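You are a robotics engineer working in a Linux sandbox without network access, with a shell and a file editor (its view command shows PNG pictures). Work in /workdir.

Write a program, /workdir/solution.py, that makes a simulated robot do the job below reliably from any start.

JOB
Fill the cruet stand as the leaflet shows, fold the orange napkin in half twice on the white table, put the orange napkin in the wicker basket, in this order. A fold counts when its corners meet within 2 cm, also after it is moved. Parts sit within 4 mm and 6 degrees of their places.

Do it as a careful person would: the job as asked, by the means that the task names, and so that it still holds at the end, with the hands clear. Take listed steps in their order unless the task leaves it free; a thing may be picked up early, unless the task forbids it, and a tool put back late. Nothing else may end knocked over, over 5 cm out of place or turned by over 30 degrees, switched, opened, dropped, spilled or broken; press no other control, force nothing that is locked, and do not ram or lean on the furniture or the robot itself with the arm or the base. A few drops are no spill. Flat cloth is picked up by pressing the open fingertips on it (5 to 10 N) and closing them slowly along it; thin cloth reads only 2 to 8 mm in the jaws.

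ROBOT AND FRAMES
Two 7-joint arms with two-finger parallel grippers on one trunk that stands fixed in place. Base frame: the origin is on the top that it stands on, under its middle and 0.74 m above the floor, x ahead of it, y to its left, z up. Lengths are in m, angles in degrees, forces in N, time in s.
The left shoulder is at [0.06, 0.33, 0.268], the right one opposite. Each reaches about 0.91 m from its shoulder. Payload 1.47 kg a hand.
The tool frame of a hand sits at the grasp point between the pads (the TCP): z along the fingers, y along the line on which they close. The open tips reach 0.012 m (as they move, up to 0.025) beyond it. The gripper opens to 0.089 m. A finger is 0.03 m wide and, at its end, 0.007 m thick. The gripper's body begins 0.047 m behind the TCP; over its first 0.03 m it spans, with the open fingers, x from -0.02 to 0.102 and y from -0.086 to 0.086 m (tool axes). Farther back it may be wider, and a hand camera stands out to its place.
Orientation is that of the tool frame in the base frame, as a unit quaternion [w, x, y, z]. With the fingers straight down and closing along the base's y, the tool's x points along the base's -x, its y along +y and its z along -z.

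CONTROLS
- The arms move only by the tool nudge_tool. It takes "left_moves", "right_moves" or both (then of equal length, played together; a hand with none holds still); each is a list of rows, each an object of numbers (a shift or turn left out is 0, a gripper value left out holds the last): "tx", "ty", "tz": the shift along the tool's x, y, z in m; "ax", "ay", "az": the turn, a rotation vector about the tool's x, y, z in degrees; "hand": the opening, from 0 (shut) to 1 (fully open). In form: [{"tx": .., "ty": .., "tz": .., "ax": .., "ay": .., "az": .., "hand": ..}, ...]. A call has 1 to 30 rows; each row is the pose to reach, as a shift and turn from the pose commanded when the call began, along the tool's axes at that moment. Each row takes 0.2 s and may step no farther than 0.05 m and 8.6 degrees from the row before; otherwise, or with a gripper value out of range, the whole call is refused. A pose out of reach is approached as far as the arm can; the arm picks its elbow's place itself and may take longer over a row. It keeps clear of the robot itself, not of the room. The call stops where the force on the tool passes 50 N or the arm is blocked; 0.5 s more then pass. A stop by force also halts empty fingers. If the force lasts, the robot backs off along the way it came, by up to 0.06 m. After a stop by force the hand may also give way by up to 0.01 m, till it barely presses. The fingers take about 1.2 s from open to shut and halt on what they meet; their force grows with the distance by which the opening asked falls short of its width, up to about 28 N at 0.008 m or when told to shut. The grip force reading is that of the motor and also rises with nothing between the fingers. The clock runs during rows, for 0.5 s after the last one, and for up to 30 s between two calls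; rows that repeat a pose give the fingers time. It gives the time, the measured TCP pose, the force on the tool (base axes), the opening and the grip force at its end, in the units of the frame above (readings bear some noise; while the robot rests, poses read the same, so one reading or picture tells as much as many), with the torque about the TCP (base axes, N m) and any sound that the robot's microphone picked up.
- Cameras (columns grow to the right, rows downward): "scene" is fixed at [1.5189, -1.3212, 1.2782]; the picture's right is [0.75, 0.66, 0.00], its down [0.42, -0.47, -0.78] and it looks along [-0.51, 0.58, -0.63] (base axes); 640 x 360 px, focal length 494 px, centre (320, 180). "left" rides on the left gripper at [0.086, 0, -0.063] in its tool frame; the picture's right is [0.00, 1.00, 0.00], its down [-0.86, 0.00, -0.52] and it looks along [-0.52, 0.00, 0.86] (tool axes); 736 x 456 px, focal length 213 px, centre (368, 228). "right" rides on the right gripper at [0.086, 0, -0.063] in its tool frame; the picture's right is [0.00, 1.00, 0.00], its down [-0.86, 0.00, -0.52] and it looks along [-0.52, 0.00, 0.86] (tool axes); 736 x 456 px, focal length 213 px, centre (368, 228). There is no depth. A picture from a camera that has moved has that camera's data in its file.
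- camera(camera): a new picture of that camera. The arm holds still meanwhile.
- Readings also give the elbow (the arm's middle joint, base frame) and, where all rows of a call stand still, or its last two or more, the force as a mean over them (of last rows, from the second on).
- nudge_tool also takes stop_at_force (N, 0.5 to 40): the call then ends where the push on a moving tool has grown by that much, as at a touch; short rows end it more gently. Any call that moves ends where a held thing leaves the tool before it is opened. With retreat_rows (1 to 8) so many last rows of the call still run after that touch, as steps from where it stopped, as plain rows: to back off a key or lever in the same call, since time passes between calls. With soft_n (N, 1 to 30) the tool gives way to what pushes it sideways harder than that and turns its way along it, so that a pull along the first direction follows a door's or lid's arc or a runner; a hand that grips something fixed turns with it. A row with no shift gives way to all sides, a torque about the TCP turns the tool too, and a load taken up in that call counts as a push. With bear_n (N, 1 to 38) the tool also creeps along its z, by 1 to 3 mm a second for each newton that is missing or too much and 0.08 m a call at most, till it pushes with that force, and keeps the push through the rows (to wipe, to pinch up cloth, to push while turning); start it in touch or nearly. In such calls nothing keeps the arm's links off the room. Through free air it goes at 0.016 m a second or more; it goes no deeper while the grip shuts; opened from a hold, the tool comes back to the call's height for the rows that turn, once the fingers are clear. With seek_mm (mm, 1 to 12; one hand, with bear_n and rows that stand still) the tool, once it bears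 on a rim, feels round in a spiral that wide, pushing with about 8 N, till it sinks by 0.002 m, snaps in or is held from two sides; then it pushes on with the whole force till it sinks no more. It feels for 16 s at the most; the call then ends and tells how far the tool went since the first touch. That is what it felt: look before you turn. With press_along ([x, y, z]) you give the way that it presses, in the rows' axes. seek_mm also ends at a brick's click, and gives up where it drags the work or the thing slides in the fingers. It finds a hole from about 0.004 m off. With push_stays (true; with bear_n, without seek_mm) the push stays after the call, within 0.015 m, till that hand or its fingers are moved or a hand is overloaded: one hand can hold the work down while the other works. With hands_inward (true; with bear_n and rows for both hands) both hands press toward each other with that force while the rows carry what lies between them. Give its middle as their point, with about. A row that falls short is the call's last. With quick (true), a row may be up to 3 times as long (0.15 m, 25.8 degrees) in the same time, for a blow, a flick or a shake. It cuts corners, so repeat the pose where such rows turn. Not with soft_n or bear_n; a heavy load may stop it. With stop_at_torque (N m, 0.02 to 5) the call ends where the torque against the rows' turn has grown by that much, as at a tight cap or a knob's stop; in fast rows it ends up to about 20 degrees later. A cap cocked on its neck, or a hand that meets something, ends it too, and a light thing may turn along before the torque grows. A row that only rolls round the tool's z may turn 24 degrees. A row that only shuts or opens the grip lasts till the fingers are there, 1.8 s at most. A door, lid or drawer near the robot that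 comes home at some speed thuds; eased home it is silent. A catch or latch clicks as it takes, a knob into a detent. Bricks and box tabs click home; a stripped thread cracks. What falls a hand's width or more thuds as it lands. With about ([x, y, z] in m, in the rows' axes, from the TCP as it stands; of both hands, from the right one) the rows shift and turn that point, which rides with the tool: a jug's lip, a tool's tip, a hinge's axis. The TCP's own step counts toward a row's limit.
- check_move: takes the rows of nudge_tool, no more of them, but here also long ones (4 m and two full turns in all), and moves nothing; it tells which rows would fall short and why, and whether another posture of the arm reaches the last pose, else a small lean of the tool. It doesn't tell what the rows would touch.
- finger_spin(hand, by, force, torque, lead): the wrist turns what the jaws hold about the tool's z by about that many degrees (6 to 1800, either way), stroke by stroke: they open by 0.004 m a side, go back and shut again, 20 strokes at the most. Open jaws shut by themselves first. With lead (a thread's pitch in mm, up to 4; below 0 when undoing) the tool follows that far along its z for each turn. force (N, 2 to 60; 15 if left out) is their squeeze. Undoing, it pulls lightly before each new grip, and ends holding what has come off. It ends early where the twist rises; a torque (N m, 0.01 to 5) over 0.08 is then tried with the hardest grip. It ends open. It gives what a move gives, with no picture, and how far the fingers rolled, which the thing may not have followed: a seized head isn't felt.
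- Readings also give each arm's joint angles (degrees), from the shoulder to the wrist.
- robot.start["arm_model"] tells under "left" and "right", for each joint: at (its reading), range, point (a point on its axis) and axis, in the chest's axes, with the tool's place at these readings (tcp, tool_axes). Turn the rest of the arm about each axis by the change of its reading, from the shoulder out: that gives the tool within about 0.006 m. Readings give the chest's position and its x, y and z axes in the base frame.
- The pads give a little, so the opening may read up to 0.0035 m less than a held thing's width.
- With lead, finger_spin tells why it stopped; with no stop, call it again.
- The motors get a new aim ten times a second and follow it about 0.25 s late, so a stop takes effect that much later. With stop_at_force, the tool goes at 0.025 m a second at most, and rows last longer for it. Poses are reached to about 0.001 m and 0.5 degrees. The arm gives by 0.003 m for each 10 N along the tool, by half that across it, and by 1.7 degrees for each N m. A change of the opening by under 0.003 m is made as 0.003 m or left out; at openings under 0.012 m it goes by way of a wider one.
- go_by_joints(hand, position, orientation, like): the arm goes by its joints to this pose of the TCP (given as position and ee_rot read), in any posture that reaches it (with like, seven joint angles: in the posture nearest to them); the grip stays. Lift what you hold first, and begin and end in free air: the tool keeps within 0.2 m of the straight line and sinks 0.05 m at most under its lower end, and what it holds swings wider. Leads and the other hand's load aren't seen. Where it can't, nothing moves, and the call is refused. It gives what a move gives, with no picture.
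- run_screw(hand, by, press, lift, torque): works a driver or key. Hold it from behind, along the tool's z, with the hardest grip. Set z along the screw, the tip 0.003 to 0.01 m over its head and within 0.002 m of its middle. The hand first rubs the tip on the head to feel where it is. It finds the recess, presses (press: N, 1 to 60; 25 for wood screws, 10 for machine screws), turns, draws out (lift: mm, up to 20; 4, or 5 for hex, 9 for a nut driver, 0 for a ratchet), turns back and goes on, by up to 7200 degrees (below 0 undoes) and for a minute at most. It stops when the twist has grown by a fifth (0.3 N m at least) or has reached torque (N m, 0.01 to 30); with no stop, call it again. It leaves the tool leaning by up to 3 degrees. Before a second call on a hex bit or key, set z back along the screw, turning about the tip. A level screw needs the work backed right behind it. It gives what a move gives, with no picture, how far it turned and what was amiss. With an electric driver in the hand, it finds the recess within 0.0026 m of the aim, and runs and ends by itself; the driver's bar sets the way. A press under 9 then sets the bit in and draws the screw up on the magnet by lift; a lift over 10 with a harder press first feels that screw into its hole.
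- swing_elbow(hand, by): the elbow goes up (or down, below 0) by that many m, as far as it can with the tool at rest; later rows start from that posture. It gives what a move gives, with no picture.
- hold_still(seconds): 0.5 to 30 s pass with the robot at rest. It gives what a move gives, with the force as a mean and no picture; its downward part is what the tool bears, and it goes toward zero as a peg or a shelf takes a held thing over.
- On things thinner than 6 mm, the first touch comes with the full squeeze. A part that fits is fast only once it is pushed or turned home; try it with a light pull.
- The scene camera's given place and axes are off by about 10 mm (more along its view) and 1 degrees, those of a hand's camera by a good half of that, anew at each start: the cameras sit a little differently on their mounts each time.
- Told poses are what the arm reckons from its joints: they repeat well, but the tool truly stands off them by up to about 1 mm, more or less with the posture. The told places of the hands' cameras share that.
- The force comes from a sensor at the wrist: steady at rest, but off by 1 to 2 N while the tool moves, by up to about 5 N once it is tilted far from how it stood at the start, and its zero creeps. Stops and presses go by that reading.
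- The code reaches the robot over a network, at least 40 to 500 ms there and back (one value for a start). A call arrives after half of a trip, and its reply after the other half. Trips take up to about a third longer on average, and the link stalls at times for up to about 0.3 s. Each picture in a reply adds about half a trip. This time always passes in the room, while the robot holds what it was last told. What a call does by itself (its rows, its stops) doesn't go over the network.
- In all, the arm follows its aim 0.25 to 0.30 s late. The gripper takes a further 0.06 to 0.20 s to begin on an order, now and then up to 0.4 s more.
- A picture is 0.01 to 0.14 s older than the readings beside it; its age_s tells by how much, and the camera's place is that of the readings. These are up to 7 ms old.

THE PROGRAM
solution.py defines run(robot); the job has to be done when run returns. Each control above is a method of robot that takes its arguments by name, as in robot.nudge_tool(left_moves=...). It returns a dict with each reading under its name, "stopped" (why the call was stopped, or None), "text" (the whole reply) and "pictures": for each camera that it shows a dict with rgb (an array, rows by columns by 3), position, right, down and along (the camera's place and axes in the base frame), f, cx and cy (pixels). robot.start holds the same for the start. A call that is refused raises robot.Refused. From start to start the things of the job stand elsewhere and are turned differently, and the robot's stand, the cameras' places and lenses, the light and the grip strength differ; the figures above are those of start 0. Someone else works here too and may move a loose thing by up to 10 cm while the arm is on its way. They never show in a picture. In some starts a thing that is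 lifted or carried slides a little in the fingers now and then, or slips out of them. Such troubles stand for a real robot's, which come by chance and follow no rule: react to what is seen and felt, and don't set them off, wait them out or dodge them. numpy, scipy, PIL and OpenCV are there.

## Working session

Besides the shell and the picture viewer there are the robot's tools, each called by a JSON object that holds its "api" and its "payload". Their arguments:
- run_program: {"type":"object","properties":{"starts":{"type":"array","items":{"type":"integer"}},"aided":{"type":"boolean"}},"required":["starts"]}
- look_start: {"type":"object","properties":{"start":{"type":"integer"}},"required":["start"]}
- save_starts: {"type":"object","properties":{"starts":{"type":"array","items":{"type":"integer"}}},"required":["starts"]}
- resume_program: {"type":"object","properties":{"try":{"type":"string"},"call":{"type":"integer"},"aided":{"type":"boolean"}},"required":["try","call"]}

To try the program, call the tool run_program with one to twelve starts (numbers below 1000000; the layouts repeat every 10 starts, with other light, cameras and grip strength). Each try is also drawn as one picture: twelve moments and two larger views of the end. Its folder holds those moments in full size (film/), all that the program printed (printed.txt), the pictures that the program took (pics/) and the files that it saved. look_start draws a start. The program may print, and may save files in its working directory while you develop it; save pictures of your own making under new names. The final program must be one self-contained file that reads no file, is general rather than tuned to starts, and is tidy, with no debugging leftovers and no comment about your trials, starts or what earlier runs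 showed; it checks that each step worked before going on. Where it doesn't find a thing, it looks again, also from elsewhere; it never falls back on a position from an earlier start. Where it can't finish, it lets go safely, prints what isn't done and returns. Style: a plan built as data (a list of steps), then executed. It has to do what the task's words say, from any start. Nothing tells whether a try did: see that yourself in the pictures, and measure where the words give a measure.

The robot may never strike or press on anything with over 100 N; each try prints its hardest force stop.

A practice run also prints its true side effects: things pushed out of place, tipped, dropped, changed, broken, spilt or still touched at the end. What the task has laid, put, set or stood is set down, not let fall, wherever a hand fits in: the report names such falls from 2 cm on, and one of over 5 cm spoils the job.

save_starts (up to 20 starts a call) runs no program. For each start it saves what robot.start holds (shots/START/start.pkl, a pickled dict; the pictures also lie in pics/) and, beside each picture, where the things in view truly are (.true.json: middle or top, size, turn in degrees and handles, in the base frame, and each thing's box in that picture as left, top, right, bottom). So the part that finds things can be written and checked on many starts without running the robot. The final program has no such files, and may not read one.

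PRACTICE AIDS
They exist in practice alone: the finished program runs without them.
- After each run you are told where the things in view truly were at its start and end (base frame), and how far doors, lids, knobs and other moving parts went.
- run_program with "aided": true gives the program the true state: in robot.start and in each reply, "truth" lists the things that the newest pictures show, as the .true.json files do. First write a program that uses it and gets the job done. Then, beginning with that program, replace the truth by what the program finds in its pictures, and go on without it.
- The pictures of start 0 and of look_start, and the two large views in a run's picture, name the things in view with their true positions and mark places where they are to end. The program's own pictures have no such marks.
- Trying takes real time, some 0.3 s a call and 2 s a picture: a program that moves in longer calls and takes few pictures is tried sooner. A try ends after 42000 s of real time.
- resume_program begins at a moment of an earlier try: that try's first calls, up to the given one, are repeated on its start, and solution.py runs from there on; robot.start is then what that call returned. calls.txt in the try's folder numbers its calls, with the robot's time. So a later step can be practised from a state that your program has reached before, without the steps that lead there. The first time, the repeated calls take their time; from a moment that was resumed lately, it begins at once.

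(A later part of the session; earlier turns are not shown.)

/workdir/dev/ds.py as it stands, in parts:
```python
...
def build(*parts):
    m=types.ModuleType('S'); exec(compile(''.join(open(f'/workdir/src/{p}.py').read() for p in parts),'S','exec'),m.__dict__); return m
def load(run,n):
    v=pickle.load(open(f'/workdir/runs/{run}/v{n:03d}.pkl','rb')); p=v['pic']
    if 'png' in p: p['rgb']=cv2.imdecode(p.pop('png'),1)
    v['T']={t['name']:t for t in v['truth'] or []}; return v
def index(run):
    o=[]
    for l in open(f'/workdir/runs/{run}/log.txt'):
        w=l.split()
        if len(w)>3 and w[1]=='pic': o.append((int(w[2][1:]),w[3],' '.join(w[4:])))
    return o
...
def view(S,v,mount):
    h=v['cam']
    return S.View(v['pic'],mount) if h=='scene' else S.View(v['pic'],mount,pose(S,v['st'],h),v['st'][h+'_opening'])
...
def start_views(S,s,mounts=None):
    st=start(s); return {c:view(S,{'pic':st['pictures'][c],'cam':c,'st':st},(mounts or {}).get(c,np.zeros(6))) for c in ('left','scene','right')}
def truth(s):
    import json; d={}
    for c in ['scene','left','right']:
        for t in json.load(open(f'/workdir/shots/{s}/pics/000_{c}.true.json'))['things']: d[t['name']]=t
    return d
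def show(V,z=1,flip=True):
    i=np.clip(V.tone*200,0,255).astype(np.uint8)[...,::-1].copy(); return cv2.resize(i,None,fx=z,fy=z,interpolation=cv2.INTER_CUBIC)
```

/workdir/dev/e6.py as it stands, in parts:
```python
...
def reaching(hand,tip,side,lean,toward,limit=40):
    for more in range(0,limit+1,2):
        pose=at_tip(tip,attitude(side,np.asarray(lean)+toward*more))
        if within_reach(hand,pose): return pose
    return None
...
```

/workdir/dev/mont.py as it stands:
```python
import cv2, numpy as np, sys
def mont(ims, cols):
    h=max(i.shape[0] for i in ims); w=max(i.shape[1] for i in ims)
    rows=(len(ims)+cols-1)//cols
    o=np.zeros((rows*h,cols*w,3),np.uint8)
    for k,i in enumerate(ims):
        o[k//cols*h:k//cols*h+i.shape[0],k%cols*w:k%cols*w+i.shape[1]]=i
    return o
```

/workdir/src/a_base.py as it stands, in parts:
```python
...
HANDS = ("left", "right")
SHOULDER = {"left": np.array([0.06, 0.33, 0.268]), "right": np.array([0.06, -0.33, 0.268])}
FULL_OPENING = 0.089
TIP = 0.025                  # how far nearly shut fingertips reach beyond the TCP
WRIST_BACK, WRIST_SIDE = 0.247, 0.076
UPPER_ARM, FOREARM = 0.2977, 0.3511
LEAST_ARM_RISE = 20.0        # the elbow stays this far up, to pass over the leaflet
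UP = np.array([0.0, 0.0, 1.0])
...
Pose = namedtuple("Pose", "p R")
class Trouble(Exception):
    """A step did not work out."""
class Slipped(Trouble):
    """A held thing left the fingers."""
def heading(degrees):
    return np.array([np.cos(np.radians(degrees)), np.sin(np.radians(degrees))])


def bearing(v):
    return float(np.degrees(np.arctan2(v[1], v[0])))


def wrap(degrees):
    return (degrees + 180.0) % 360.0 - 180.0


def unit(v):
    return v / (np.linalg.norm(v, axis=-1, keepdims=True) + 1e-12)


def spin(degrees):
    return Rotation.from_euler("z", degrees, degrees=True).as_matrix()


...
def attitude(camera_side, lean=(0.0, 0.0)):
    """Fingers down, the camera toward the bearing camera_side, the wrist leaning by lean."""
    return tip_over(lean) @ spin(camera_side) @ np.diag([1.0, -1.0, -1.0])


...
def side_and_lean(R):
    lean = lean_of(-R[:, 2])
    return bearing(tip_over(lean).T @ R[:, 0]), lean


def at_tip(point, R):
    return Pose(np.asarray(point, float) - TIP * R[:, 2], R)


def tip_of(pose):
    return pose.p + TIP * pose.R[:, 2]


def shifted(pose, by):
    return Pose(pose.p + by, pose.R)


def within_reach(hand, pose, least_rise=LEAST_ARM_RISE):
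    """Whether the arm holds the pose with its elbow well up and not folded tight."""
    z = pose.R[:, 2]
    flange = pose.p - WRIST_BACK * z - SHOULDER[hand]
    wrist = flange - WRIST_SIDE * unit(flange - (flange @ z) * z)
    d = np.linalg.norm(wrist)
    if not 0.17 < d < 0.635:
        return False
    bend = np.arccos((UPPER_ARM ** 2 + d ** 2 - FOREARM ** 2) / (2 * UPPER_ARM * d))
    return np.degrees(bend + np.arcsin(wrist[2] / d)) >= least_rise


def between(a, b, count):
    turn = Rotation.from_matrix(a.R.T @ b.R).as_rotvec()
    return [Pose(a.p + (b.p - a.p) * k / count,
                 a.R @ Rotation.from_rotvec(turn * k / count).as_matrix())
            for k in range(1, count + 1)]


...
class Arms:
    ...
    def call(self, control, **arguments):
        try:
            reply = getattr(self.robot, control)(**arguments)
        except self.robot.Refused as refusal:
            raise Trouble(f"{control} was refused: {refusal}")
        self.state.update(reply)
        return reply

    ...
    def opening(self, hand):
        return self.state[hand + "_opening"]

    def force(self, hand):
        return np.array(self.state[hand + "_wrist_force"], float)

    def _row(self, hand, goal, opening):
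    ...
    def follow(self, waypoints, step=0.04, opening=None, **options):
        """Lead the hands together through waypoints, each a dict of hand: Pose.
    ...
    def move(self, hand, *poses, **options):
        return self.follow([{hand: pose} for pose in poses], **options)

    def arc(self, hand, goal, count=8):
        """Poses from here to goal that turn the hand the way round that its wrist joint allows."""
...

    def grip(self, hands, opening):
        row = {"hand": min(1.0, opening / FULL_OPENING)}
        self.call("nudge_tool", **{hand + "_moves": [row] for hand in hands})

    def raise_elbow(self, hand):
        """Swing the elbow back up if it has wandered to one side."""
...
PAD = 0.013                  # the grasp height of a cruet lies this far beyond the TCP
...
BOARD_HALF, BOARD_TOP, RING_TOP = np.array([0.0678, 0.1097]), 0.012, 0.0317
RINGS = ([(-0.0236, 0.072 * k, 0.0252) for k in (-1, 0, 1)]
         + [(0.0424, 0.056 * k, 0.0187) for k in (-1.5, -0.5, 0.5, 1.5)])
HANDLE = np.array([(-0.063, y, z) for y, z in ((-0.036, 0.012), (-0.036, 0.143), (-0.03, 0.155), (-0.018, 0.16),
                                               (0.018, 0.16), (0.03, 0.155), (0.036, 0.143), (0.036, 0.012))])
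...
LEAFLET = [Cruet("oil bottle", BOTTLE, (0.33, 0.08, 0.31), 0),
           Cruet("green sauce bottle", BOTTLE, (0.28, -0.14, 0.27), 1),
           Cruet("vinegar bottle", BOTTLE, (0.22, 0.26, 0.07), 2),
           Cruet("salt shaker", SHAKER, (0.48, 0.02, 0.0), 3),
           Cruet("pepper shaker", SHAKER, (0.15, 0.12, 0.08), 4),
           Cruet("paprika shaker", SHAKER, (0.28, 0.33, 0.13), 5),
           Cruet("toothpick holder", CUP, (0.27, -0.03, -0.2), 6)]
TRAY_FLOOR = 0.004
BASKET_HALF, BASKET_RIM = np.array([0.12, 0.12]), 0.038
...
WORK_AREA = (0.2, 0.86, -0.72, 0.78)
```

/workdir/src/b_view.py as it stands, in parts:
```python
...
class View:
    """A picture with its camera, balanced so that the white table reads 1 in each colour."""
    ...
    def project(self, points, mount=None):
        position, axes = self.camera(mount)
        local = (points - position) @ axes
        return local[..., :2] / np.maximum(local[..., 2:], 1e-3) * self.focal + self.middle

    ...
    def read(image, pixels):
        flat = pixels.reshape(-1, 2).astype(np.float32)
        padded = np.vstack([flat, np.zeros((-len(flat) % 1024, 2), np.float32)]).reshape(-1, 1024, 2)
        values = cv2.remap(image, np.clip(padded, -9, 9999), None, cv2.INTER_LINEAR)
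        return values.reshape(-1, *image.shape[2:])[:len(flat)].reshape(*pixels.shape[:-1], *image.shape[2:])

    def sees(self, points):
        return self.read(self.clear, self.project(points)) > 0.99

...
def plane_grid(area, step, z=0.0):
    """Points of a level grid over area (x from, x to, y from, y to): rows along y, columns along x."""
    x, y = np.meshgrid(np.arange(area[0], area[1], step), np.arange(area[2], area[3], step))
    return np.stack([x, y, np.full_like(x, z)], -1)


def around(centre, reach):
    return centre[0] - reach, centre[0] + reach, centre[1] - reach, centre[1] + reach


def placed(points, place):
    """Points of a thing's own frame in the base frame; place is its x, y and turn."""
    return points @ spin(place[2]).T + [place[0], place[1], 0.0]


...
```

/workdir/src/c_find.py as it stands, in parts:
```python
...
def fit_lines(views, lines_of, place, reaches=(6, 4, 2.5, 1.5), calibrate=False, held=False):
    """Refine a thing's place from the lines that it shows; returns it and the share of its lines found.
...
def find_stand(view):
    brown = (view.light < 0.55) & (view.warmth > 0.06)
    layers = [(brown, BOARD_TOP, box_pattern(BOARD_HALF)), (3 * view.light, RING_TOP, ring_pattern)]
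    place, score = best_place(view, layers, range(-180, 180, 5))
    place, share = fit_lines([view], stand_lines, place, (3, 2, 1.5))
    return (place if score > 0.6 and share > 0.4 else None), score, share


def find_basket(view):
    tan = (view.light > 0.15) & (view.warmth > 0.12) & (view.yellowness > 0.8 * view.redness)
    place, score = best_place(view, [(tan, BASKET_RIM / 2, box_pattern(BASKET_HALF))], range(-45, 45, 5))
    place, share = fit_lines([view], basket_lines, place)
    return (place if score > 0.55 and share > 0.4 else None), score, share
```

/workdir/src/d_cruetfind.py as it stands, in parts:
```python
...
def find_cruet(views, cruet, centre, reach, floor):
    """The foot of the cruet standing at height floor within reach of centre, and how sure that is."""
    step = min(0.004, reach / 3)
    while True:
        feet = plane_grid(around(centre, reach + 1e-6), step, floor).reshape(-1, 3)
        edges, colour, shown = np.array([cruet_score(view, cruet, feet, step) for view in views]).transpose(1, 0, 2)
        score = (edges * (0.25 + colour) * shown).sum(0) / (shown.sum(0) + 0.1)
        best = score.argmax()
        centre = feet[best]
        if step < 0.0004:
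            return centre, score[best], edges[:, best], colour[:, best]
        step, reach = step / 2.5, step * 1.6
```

View /workdir/view/a.png

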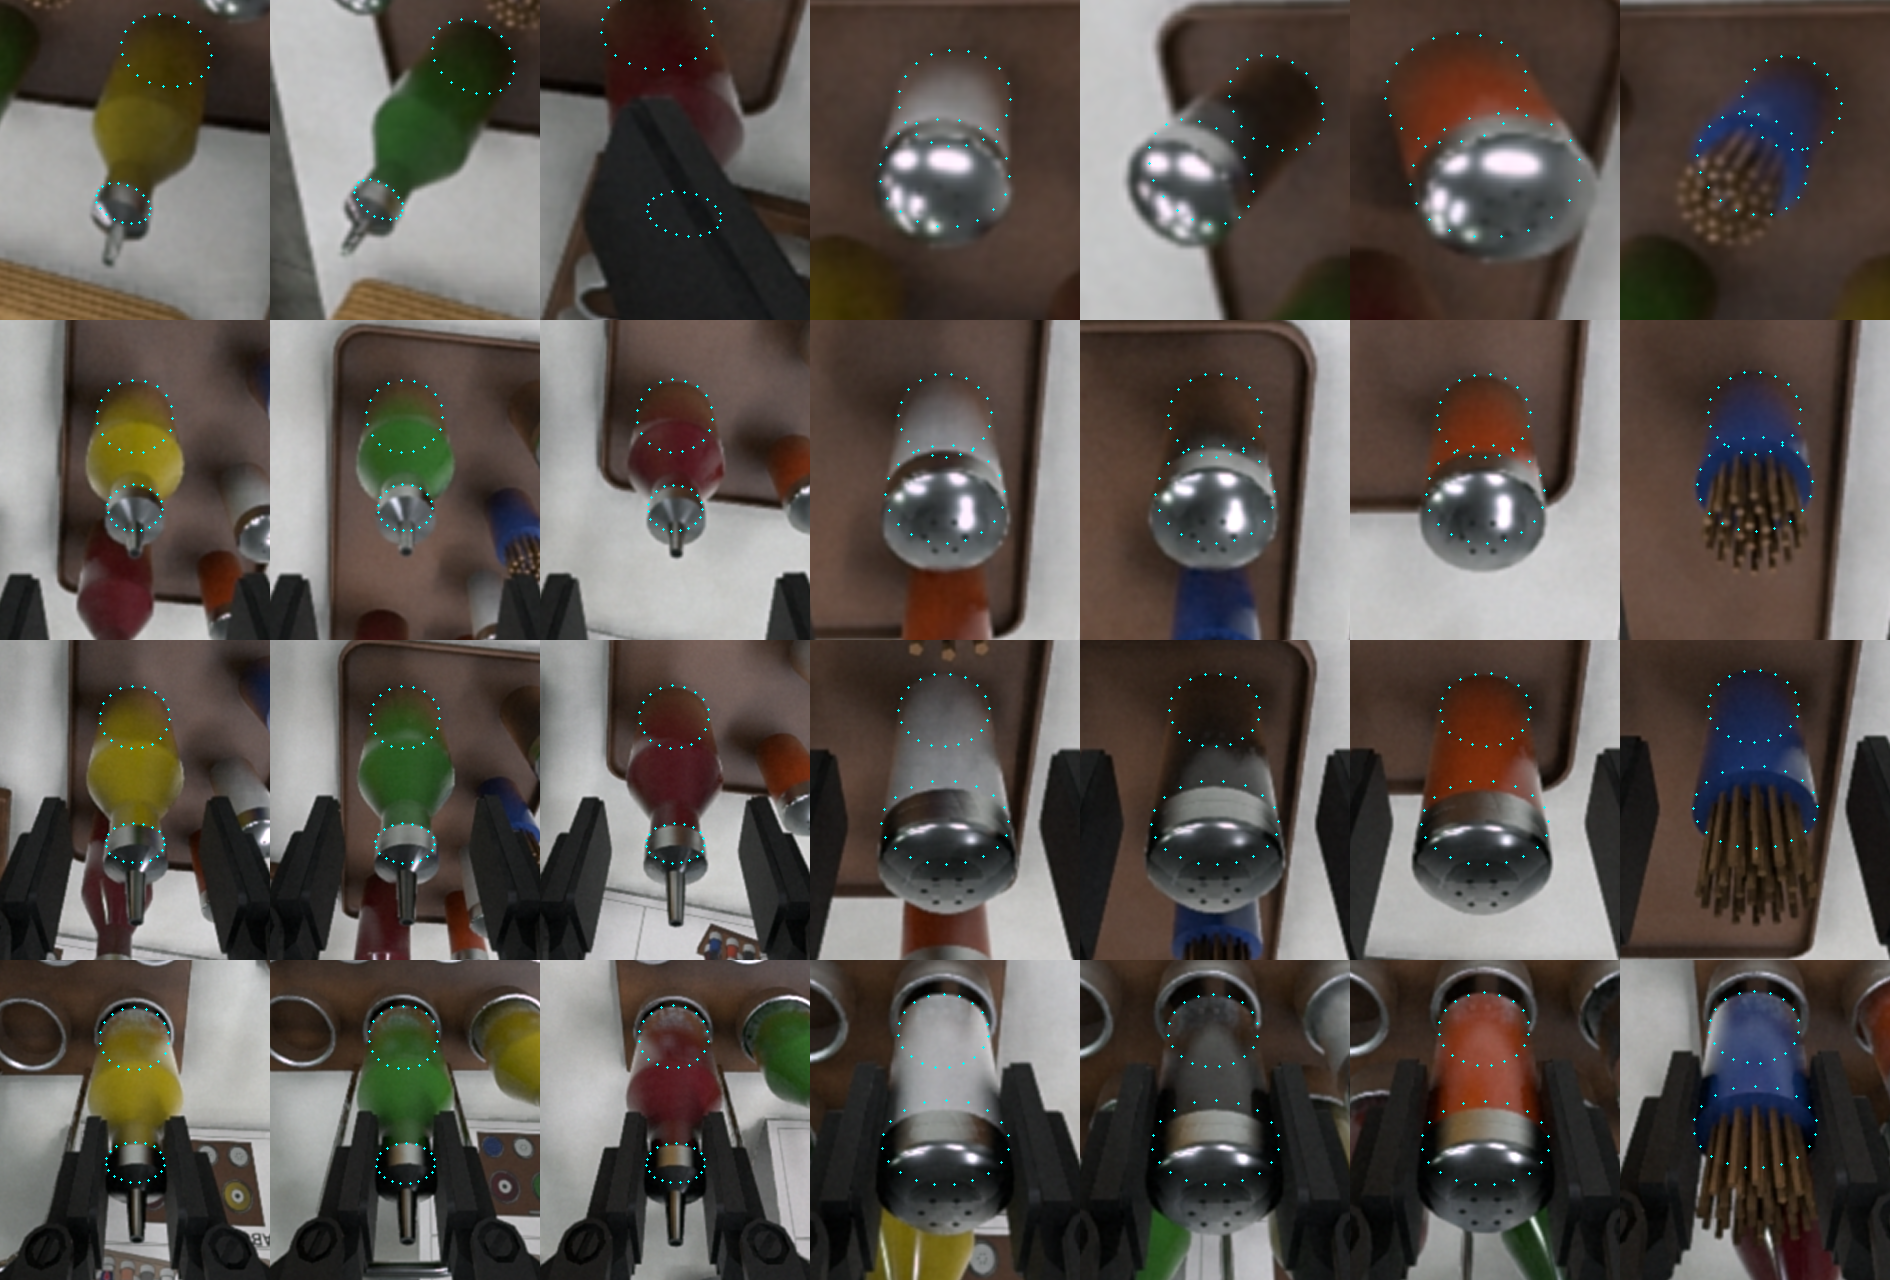

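```bash
cd /workdir; python - <<'E'
import sys; sys.path.insert(0,'dev')
from ds import *
S=build('a_base','b_view')
ims=[]
for s,tg in ((0,'sl:done'),(3,'f1:done'),(8,'s2:done'),(9,'f2:done'),(8,'c:slid'),(9,'c:done')):
    run=f'028_start{s}'; n=[n for n,c,t in index(run) if t==tg and c=='left']
    if not n: print(s,tg); continue
    V=view(S,load(run,n[0]),np.zeros(6))
    ims.append(np.hstack([show(V),cv2.applyColorMap(np.clip(V.warmth*600+40,0,255).astype(np.uint8),cv2.COLORMAP_TURBO)]))
cv2.imwrite('view/a.png',cv2.resize(mont(ims,2),None,fx=.62,fy=.62,interpolation=cv2.INTER_AREA))
E
```

```text
(no output)
```

View /workdir/view/a.png

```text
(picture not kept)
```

```bash
cd /workdir; cat > src/e_clothfind.py <<'E'


# ------------------------------------------------------------------ finding the napkin

def orange(view):
    return (view.light > 0.3) & (view.redness > 0.11) & (view.redness > 1.25 * view.yellowness)


def spot_napkin(view):
    """Roughly where the napkin's middle is, or None."""
    step = 0.004
    grid = plane_grid(WORK_AREA, step)
    mask = ((view.at(orange(view), grid) > 0.4) & view.sees(grid)).astype(np.uint8)
    mask = cv2.morphologyEx(mask, cv2.MORPH_CLOSE, np.ones((7, 7), np.uint8))
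    mask = cv2.morphologyEx(mask, cv2.MORPH_OPEN, np.ones((19, 19), np.uint8))
    count, labels, stats, _ = cv2.connectedComponentsWithStats(mask)
    if count < 2:
        return None
    return grid[labels == 1 + stats[1:, cv2.CC_STAT_AREA].argmax()][:, :2].mean(0)


def napkin_rim(view, near, in_basket=False):
    """The outline of the napkin that covers near, and which of its points are true edges, not the end of the view."""
    step = 0.001
    grid = plane_grid(around(near, 0.34), step, 0.008 if in_basket else 0.002)
    seen = view.sees(grid)
    if in_basket:
        cloth, gap = orange(view), 19
    else:
        cloth, gap = view.warmth > np.clip(0.5 * ndimage.maximum_filter(view.warmth, 3), 0.055, 0.16), 7
    mask = ((view.at(cloth & (view.light > 0.25), grid) > 0.5) & seen).astype(np.uint8)
    mask = cv2.morphologyEx(mask, cv2.MORPH_CLOSE, np.ones((gap, gap), np.uint8))
    mask = ndimage.binary_fill_holes(mask).astype(np.uint8)
    count, labels = cv2.connectedComponents(cv2.morphologyEx(mask, cv2.MORPH_OPEN, np.ones((3, 3), np.uint8)))
    votes = np.bincount(labels[view.at(orange(view), grid) > 0.5], minlength=count + 1)[1:]
    if votes.max() * step ** 2 < 0.004:
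        return None, None
    contours = cv2.findContours((labels == 1 + votes.argmax()).astype(np.uint8), cv2.RETR_EXTERNAL,
                                cv2.CHAIN_APPROX_NONE)[0]
    columns, rows = max(contours, key=len)[:, 0].T
    return grid[rows, columns, :2], ndimage.binary_erosion(seen, iterations=5)[rows, columns]


class Cloth:
    """The napkin's outline, with its sides named as seen along the bearing nearest to facing."""

    def __init__(self, rim, facing):
        self.rim = rim
        turn = cv2.minAreaRect((rim * 1000).astype(np.float32))[2]
        self.turn = facing + (turn - facing + 45) % 90 - 45
        self.axes = spin(self.turn)[:2, :2]
        local = rim @ self.axes
        self.middle = self.axes @ (local.max(0) + local.min(0)) / 2
        self.size = np.ptp(local, axis=0)

    def corner(self, ahead, left):
        """The corner that lies ahead (1) or behind (-1), and left (1) or right (-1)."""
        outward = self.axes * [ahead, left]
        local = self.rim @ outward
        tip = local[local.sum(1).argmax()]
        near = local[np.abs(local - tip).max(1) < 0.012]
        return outward @ (near.max(0) + 0.0003)


def find_table_edge(view):
    """The y at which the white table ends on the left, or None."""
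    grid = plane_grid((0.3, 0.8, 0.1, 0.95), 0.003)
    on_table = view.at((view.light > 0.5) & (view.redness > -0.04) | (view.warmth > 0.1) & (view.light > 0.25), grid)
    seen = view.sees(grid)
    share = (on_table * seen).sum(1) / np.maximum(seen.sum(1), 1)
    shows = seen.sum(1) > 20
    beyond = np.flatnonzero(shows & (share < 0.3) & (np.cumsum(shows & (share > 0.7)) > 20))
    return grid[beyond[0], 0, 1] if len(beyond) else None
E
cat > dev/t5.py <<'E'
import sys,time,os; sys.path.insert(0,'/workdir/dev')
from ds import *
S=build('a_base','b_view','c_find','e_clothfind')
f=lambda v:'-' if v is None else '%d,%d'%tuple(1000*v)
for s in sorted(map(int,os.listdir('/workdir/shots')))[::2]:
    V=start_views(S,s); T=truth(s); c=np.array(T['orange napkin']['centre'][:2]); o=[]
    for k in V:
        p=S.spot_napkin(V[k]); e=S.find_table_edge(V[k]); o.append(f(None if p is None else p-c)+' e'+('-' if e is None else '%d'%(1000*(e-T['white table']['top'][1]-.595))))
    print(s,' | '.join(o))
ims=[]
for s,tg in ((0,'sl:done'),(9,'s2:done'),(8,'s2:done'),(9,'f2:done'),(8,'c:slid'),(9,'c:done')):
    run=f'028_start{s}'; v=load(run,[n for n,c,t in index(run) if t==tg and c=='left'][0]); V=view(S,v,np.zeros(6)); t0=time.time()
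    c=S.spot_napkin(V); rim,ok=S.napkin_rim(V,c,tg=='c:done'); C=S.Cloth(rim,0); i=show(V,2); print(tg,ok.mean(),C.size,C.turn,time.time()-t0)
    P=lambda p:((V.project(np.c_[p,np.full(len(p),.002)])+.5)*2).astype(int)
    for q in P(rim[::3]): cv2.circle(i,tuple(q),0,(255,0,0),-1)
    for q in P(np.array([C.corner(a,b) for a in(-1,1) for b in(-1,1)])): cv2.circle(i,tuple(q),3,(0,160,0),1)
    q=P(C.middle[None])[0]; ims.append(i[max(0,q[1]-230):,max(0,q[0]-320):][:460,:640])
cv2.imwrite('/workdir/view/a.png',mont(ims,3))
E
python dev/t5.py
```

```text
0 -26,-27 e1 | -10,-6 e7 | 70,-70 e-
2 -17,-3 e5 | -12,39 e56 | -4,-74 e-36
4 -31,-15 e4 | 2,17 e31 | -4,16 e31
6 -6,-2 e7 | -6,-12 e-16 | 89,-66 e-
8 -3,-9 e-3 | -7,-38 e-33 | -22,-84 e-39
10 -50,-16 e-7 | -10,50 e73 | 12,-141 e-
12 -21,-9 e14 | -3,62 e92 | -70,-116 e-
14 -64,9 e-13 | 0,-21 e-7 | -11,-9 e7
16 -3,0 e13 | 1,15 e28 | 77,-99 e-
18 -25,-19 e2 | -18,1 e11 | 52,-47 e-
20 -29,-13 e16 | 8,1 e10 | - e-
23 -47,32 e17 | 10,-20 e-12 | - e-
25 -35,-25 e2 | 1,-16 e-24 | - e-
29 -22,0 e29 | -13,-16 e-24 | 11,-53 e-
38 -31,-11 e8 | -29,26 e41 | 18,-45 e8
sl:done 0.8586626139817629 [0.35358005 0.34907474] -22.256385803222656 0.09017133712768555
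s2:done 1.0 [0.18086416 0.35855254] 0.8905362486839294 0.08682036399841309
s2:done 1.0 [0.18140562 0.35579543] 0.6193896532058716 0.08820056915283203
f2:done 1.0 [0.182 0.175] 0.0 0.08474135398864746
c:slid 1.0 [0.17909637 0.17959084] 8.530765533447266 0.08603596687316895
c:done 1.0 [0.18245092 0.1698044 ] 8.219208717346191 0.09271073341369629
```

View /workdir/view/a.png

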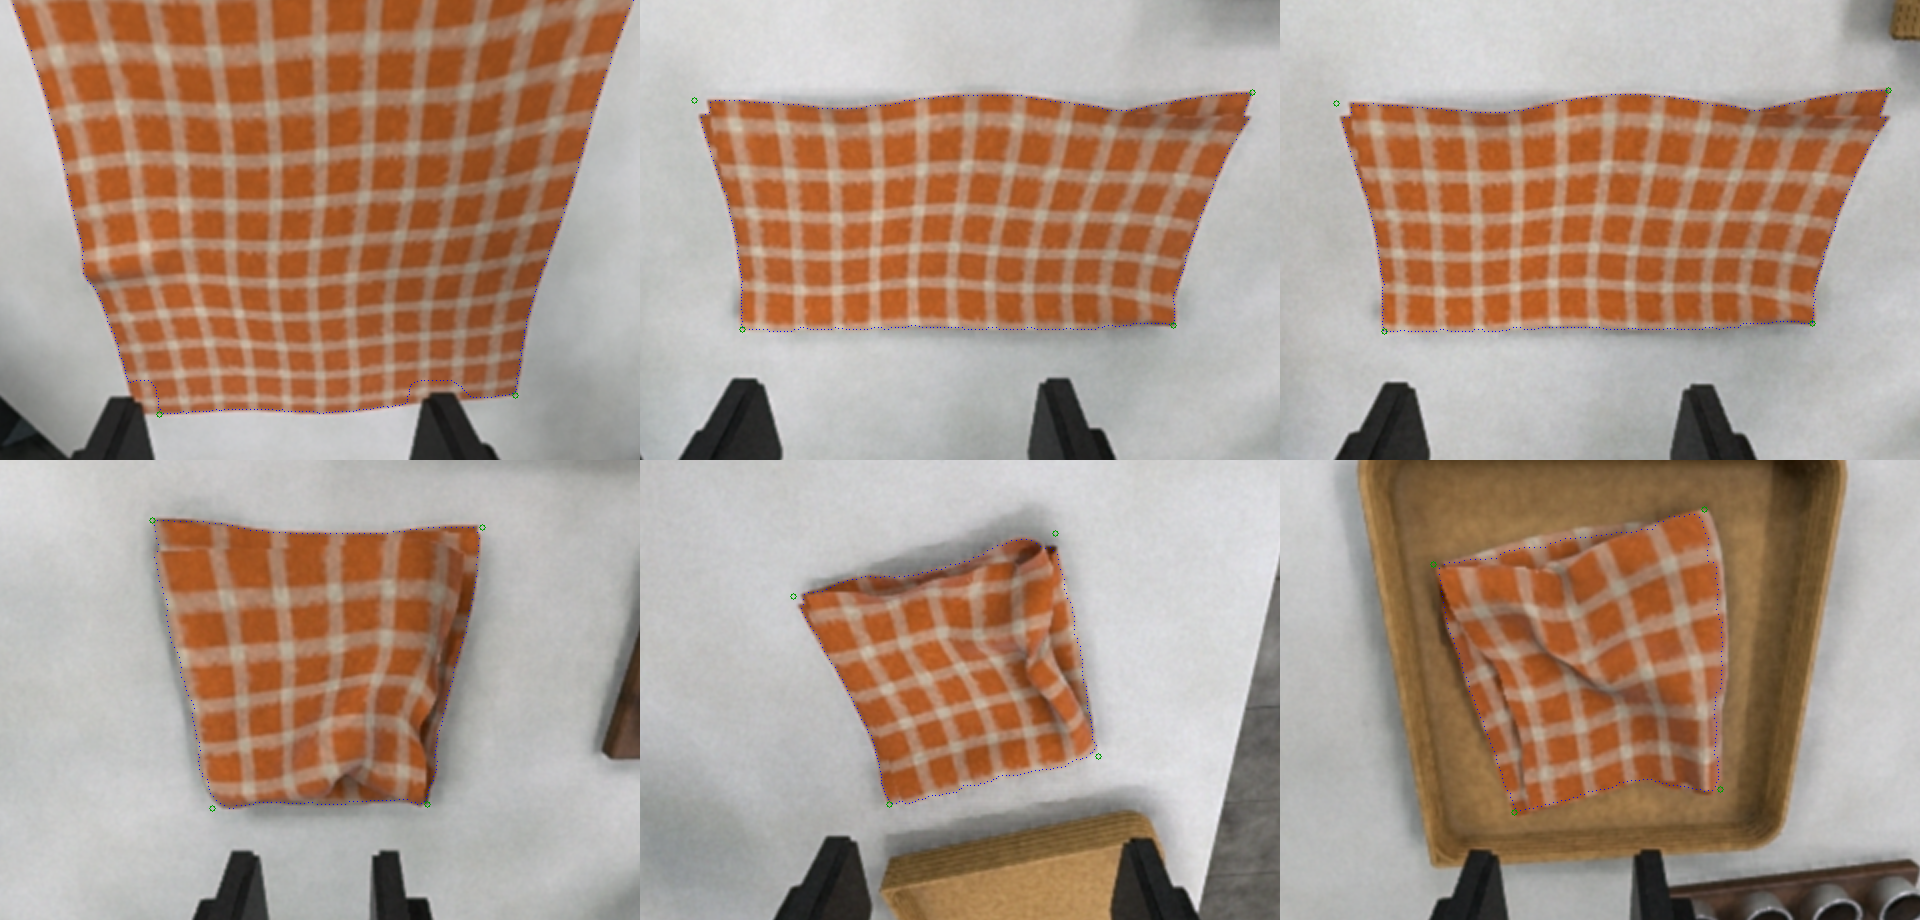

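```bash
cd /workdir
python - <<'E'
s=open('src/c_find.py').read()
s=s.replace("return (place if score > 0.6 and share > 0.4 else None), score, share","return place if score > 0.6 and share > 0.4 else None")
s=s.replace("return (place if score > 0.55 and share > 0.4 else None), score, share","return place if score > 0.55 and share > 0.4 else None")
open('src/c_find.py','w').write(s)
s=open('src/d_cruetfind.py').read()
s=s.replace("return centre, score[best], edges[:, best], colour[:, best]","return centre, score[best]")
open('src/d_cruetfind.py','w').write(s)
s=open('src/a_base.py').read()
s=s.replace('''def between(a, b, count):''','''def reaching(hand, tip, side, lean=(0.0, 0.0), pitch_only=False):
    """The pose with the fingertips at tip, leaning no more beyond lean than the arm needs.

    With pitch_only the line between the fingertips keeps its slope.
    """
    tip = np.asarray(tip, float)
    home = (SHOULDER[hand] - tip)[:2]
    far = np.linalg.norm(home) > 0.45
    way = unit(home) * (1 if far else -1)
    if pitch_only:
        way = heading(side) * np.sign(heading(side) @ way if far else heading(side)[1] * SHOULDER[hand][1])
    for more in range(0, 46, 2):
        pose = at_tip(tip, attitude(side, lean + way * more))
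        room = np.linalg.norm((pose.p - WRIST_BACK * pose.R[:, 2] - SHOULDER[hand])[:2])
        if within_reach(hand, pose) and room > (0.245 if tip[2] < 0.2 else 0.2):
            return shifted(pose, UP * FINGER_WIDTH / 2 * abs(pose.R[2, 0]))
    raise Trouble(f"the {hand} hand cannot reach {tip.round(2)}")


def between(a, b, count):''')
s=s.replace("def within_reach(hand, pose, least_rise=LEAST_ARM_RISE):","def within_reach(hand, pose):")
s=s.replace(">= least_rise",">= LEAST_ARM_RISE[hand]")
s=s.replace("LEAST_ARM_RISE = 20.0        # the elbow stays this far up, to pass over the leaflet","LEAST_ARM_RISE = {\"left\": 15.0, \"right\": 19.5}   # the elbows stay this far up, to pass over things")
s=s.replace("FULL_OPENING = 0.089\n","FULL_OPENING, FINGER_WIDTH, FINGER_END = 0.089, 0.03, 0.007\n")
s=s.replace('''    def force(self, hand):
        return np.array(self.state[hand + "_wrist_force"], float)
''','''    def wrench(self, hand):
        return np.array([self.state[hand + "_wrist_force"], self.state[hand + "_torque"]], float)
''')
s=s.replace('''    def grip(self, hands, opening):''','''    def glide(self, goals, opening=None):
        """Take the hands through free air to their goals, a dict of hand: Pose."""
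        arcs = {hand: self.arc(hand, goal) for hand, goal in goals.items()}
        self.release([dict(zip(arcs, poses)) for poses in zip(*arcs.values())], step=0.045, opening=opening)
        for hand in goals:
            self.raise_elbow(hand)

    def release(self, waypoints, **options):
        """Follow waypoints with hands that are meant to hold nothing."""
        try:
            self.follow(waypoints, **options)
        except Slipped:
            self.follow(waypoints[-1:], **options)

    def rise(self, hand, height, opening=None):
        """Bring the fingertips straight up to at least this height."""
        now = self.pose(hand)
        tip = tip_of(now)
        if tip[2] < height - 0.005:
            top = shifted(now, UP * (height - tip[2]))
            if not within_reach(hand, top):
                top = reaching(hand, tip_of(top), *side_and_lean(now.R))
            first = shifted(now, UP * min(0.05, height - tip[2]))
            self.release([{hand: first}, {hand: top}], step=0.025, opening=opening)

    def grip(self, hands, opening):''')
open('src/a_base.py','w').write(s)
E
cat > src/f_eyes.py <<'E'


# ------------------------------------------------------------------ looking

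LOOKOUTS = {"left": ((0.55, 0.25), (0.55, 0.5), (0.6, 0.1), (0.42, 0.3)),
            "right": ((0.62, -0.4), (0.6, -0.2), (0.62, -0.55))}


class Eyes:
    """The cameras, and what they have shown of the things that stay on the table."""

    def __init__(self, arms):
        self.arms = arms
        self.mounts = {camera: np.zeros(6) for camera in ("scene", *HANDS)}
        self.stand = self.basket = self.table_edge = None

    def look(self, camera):
        picture = self.arms.call("camera", camera=camera)["pictures"][camera]
        if camera == "scene":
            return View(picture, self.mounts[camera])
        return View(picture, self.mounts[camera], self.arms.pose(camera), self.arms.opening(camera))

    def look_from(self, hand, tip, side, lean=20):
        """Look with the fingertips at tip and the camera toward side; the lean turns the view straight down."""
        self.arms.rise(hand, min(tip[2], TRAVEL_HEIGHT))
        self.arms.glide({hand: reaching(hand, tip, side, -lean * heading(side))}, FULL_OPENING)
        return self.look(hand)

    def look_down(self, hand, spot, height):
        side = float(np.clip(bearing(np.asarray(spot) - SHOULDER[hand][:2]), -30, 30))
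        return self.look_from(hand, [*(spot - 0.04 * heading(side)), height], side)

    def search(self, hand, finder, name):
        """Look from one place after another until finder finds its thing."""
        views = itertools.chain(map(self.look, (hand, "scene")),
                                (self.look_down(hand, np.array(spot), 0.31) for spot in LOOKOUTS[hand]))
        for view in views:
            found = finder(view)
            if found is not None:
                return found
        raise Trouble(f"the {name} is nowhere to be seen")

    def calibrate(self):
        """Find the stand, and from views of its rings the true mounts of the hands' cameras."""
        arms = self.arms
        arms.follow([{hand: Pose(np.r_[arms.pose(hand).p[:2], 0.36], arms.pose(hand).R) for hand in HANDS}])
        right = arms.pose("right")
        arms.move("right", Pose(np.r_[0.5, right.p[1:]], right.R))
        self.stand = self.search("left", find_stand, "cruet stand")
        self.park("left")
        self._calibrate("right", [((0, 0), 90, 20), ((0.03, 0), 0, 20), ((0, -0.03), -90, 20)])
        self.park("right")
        self._calibrate("left", [((-0.02, 0.12), 90, 0), ((-0.04, 0.15), 0, 0), ((0, 0.15), -90, 20)])
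        self.park("left")

    def _calibrate(self, hand, stations):
        for _ in range(3):
            self.mounts[hand][:] = 0
            views = [self.look_from(hand, [*(self.stand[:2] + offset), 0.21], side, lean)
                     for offset, side, lean in stations]
            rough = find_stand(views[1])
            if rough is not None:
                self.stand, share = fit_lines(views, stand_lines, rough, (8, 6, 4, 2.5, 1.5, 1.5), calibrate=True)
                if share > 0.75:
                    return
            self.stand = self.search(hand, find_stand, "cruet stand")
        raise Trouble(f"the {hand} camera does not show the stand's rings clearly")

    def park(self, hand):
        y = max(self.stand[1] + 0.42, 0.3) if hand == "left" else min(self.stand[1] - 0.25, -0.3)
        self.arms.rise(hand, TRAVEL_HEIGHT)
        self.arms.glide({hand: reaching(hand, [0.5, y, 0.28], 0)})

    def follow_stand(self, view):
        """Measure the stand afresh; returns whether it still stands where it stood."""
        place, share = fit_lines([view], stand_lines, self.stand, (3, 2, 1.5))
        if share < 0.3:
            place = self.search("left", find_stand, "cruet stand")
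        moved, self.stand = np.linalg.norm(place[:2] - self.stand[:2]), place
        return moved < 0.004


def detour(start, goal, clearance, enough):
    """A point to go by, so that the way from start to goal keeps clear of things; and the room that it leaves."""
    share = np.linspace(0, 1, 11)[:, None]
    enough = min(enough, clearance(start), clearance(goal))
    best = None
    for dx, dy, turn in itertools.product(*[np.arange(-0.15, 0.16, 0.03)] * 2, (0.5, 0, 1)[:2 * len(start) - 3]):
        via = start + (goal - start) * [0.5, 0.5, turn][:len(start)] + [dx, dy, 0][:len(start)]
        room = min(map(clearance, np.vstack([start + (via - start) * share, via + (goal - via) * share])))
        cost = (np.linalg.norm((via - start)[:2]) + np.linalg.norm((goal - via)[:2]) - 20 * min(room, enough)
                + 0.01 * (np.hypot(dx, dy) + abs(turn - 0.5)))
        if best is None or cost < best[0]:
            best = cost, via, room
    return best[1:]
E
sed -i 's/^TRAY_FLOOR = 0.004/TRAY_FLOOR = 0.004\nTRAVEL_HEIGHT = 0.19         # fingertips this high pass over the stand and the bottles/' src/a_base.py
cat > src/g_cruets.py <<'E'


# ------------------------------------------------------------------ filling the stand

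SURE = 0.12                  # the score from which a cruet counts as seen
CARRY_HEIGHT = 0.045         # a carried cruet's foot clears the rings and the basket, and no more


class Cruets:
    """Takes the cruets from the tray to their rings, with the right hand."""

    hand = "right"

    def __init__(self, arms, eyes):
        self.arms, self.eyes = arms, eyes
        self.feet = {}
        self.seated = []

    def ring(self, cruet, front=0.0):
        x, y, _ = RINGS[cruet.ring]
        return placed(np.array([x + front, y, BOARD_TOP]), self.eyes.stand)

    def survey(self):
        """Find every cruet that is not in the stand yet."""
        missing = [cruet for cruet in LEAFLET if cruet not in self.seated]
        beside = self.eyes.stand[:2] + [0.19, -0.26]
        for spot, reach in ((beside, 0.22), (beside + [0, 0.18], 0.28), (beside - [0, 0.12], 0.28)):
            views = [self.eyes.look_from(self.hand, [spot[0], spot[1] - 0.07, 0.2], -90),
                     self.eyes.look_from(self.hand, [spot[0] + 0.03, spot[1], 0.2], 0)]
            for cruet in list(missing):
                foot, score = find_cruet(views, cruet, spot, reach, TRAY_FLOOR)
                if score > SURE:
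                    self.feet[cruet] = foot
                    missing.remove(cruet)
            if not missing:
                return
        raise Trouble("not found standing: " + ", ".join(cruet.name for cruet in missing))

    def put_in_stand(self, cruet):
        for _ in range(6):
            try:
                grip = self._pick(cruet)
                if grip is not None:
                    self._seat(cruet, self._carry(cruet, *grip))
                    if self._leave(cruet):
                        return
            except Slipped:
                self.arms.grip([self.hand], cruet.kind.grasp_width + 0.025)
                self.feet[cruet] = np.r_[(self.arms.pose(self.hand).p + PAD * self.arms.pose(self.hand).R[:, 2])[:2],
                                         TRAY_FLOOR]
                self.arms.rise(self.hand, cruet.kind.height + 0.03)
        raise Trouble(f"the {cruet.name} did not get into its ring")

    def _grasp(self, kind, foot):
        side = bearing(foot - SHOULDER[self.hand])
        for lean in range(0, 40, 2):
            R = attitude(side, -lean * heading(side))
            pose = Pose(foot + UP * kind.grasp - PAD * R[:, 2], R)
            if within_reach(self.hand, pose) and within_reach(self.hand, shifted(pose, UP * 0.06)):
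                return pose
        raise Trouble("a cruet stands out of reach")

    def _pick(self, cruet):
        """Grasp and lift the cruet; returns its foot and the hand's pose as it stood, or None to try anew."""
        arms, hand, kind = self.arms, self.hand, cruet.kind
        expected = self.feet[cruet]
        grasp = self._grasp(kind, expected)
        arms.rise(hand, TRAVEL_HEIGHT - 0.015)
        high = TRAVEL_HEIGHT - 0.015 - tip_of(grasp)[2]
        arms.glide({hand: shifted(grasp, UP * high)}, kind.grasp_width + 0.026)
        arms.move(hand, shifted(grasp, UP * (0.062 if self._headroom(cruet) else high)))
        above = self.eyes.look(hand)
        foot, score = find_cruet([above], cruet, expected, 0.13, expected[2])
        if score < SURE:
            self.survey()
            return None
        self.feet[cruet] = foot
        if np.linalg.norm(foot - expected) > 0.012:
            return None
        grasp = self._grasp(kind, foot)
        if arms.move(hand, shifted(grasp, UP * 0.05), shifted(grasp, UP * 0.04)) or \
                arms.move(hand, grasp, step=0.01, stop_at_force=5):
            return None
        close = self.eyes.look(hand)
        if find_cruet([close], cruet, foot, 0.003, foot[2])[1] < SURE:
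            return None
        foot = max((find_cruet([above, close], cruet, foot, 0.004, floor) for floor in (0.0, TRAY_FLOOR)),
                   key=lambda found: found[1] + 2 * found[0][2])[0]
        arms.move(hand, self._grasp(kind, foot))
        arms.grip([hand], 0.0)
        grasp = arms.pose(hand)
        if abs(arms.opening(hand) - kind.grasp_width) > 0.006:
            raise Slipped("the fingers missed")
        foot = foot + grasp.R[:, 1] * ((grasp.p - foot) @ grasp.R[:, 1])
        arms.move(hand, shifted(grasp, UP * (CARRY_HEIGHT - foot[2])), step=0.01)
        self._check_hold(kind)
        return foot, grasp

    def _headroom(self, cruet):
        """Whether no taller cruet stands so near that the gripper's body would meet it."""
        return all(np.linalg.norm(foot - self.feet[cruet]) > 0.12 for other, foot in self.feet.items()
                   if other.kind.height > cruet.kind.height)

    def _check_hold(self, kind):
        if self.arms.opening(self.hand) < kind.grasp_width - 0.008:
            raise Slipped("the fingers are empty")

    def _carry(self, cruet, foot, grasp):
        """Carry the cruet to its ring; returns the function that gives the hand's pose for a place of its foot."""
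        turn = spin(wrap(self.eyes.stand[2] - side_and_lean(grasp.R)[0]))

        def hold(place, height):
            return Pose(np.r_[place[:2], height] + turn @ (grasp.p - foot), turn @ grasp.R)

        others = [(*self.feet[c][:2], c.kind.radius) for c in self.feet if c != cruet and c not in self.seated]
        others += [(*self.ring(c)[:2], c.kind.radius) for c in self.seated]
        others = np.array(others + [(*post[:2], 0.005) for post in placed(HANDLE, self.eyes.stand)])

        def clearance(place):
            return (np.linalg.norm(others[:, :2] - place, axis=1) - others[:, 2]).min() - cruet.kind.radius

        start = foot[:2]
        for _ in range(3):
            entry = self.ring(cruet, 0.06)[:2]
            via, _ = detour(start, entry, clearance, 0.03)
            self.arms.move(self.hand, hold(via, CARRY_HEIGHT), hold(entry, CARRY_HEIGHT), step=0.025)
            self._check_hold(cruet.kind)
            if self.eyes.follow_stand(self.eyes.look(self.hand)):
                return hold
            start = entry
        raise Trouble("the stand does not stay in its place")

    def _seat(self, cruet, hold):
        """Lower the cruet into its ring; where it lands on the rim, feel which side bears and shift away."""
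        arms, hand = self.arms, self.hand
        aim = self.ring(cruet)[:2]
        arms.move(hand, hold(aim, CARRY_HEIGHT), step=0.02)
        for _ in range(10):
            arms.move(hand, hold(aim, RING_TOP + 0.008), step=0.01)
            self._check_hold(cruet.kind)
            unloaded = arms.wrench(hand)
            arms.move(hand, hold(aim, BOARD_TOP - 0.005), step=0.01, stop_at_force=3)
            height = arms.pose(hand).p[2] - hold(aim, 0.0).p[2]
            if height < (BOARD_TOP + RING_TOP) / 2:
                return
            arms.call("nudge_tool", **{hand + "_moves": [{}] * 4}, bear_n=3, push_stays=True)
            force, torque = arms.wrench(hand) - unloaded
            torque -= np.cross(np.r_[aim, RING_TOP] - arms.pose(hand).p, force)
            arms.move(hand, shifted(arms.pose(hand), UP * 0.005))
            aim = aim - 0.0015 * unit(np.array([-torque[1], torque[0]]))
        raise Trouble(f"the {cruet.name} does not go into its ring")

    def _leave(self, cruet):
        """Let go and rise; returns whether the cruet is seen standing in its ring."""
        self.arms.grip([self.hand], cruet.kind.grasp_width + 0.014)
        self.arms.rise(self.hand, cruet.kind.height + BOARD_TOP + 0.02)
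        if find_cruet([self.eyes.look(self.hand)], cruet, self.ring(cruet), 0.002, BOARD_TOP)[1] < 0.7 * SURE:
            self.feet[cruet] = self.ring(cruet)
            return False
        self.seated.append(cruet)
        del self.feet[cruet]
        return True
E
```

```text
(no output)
```

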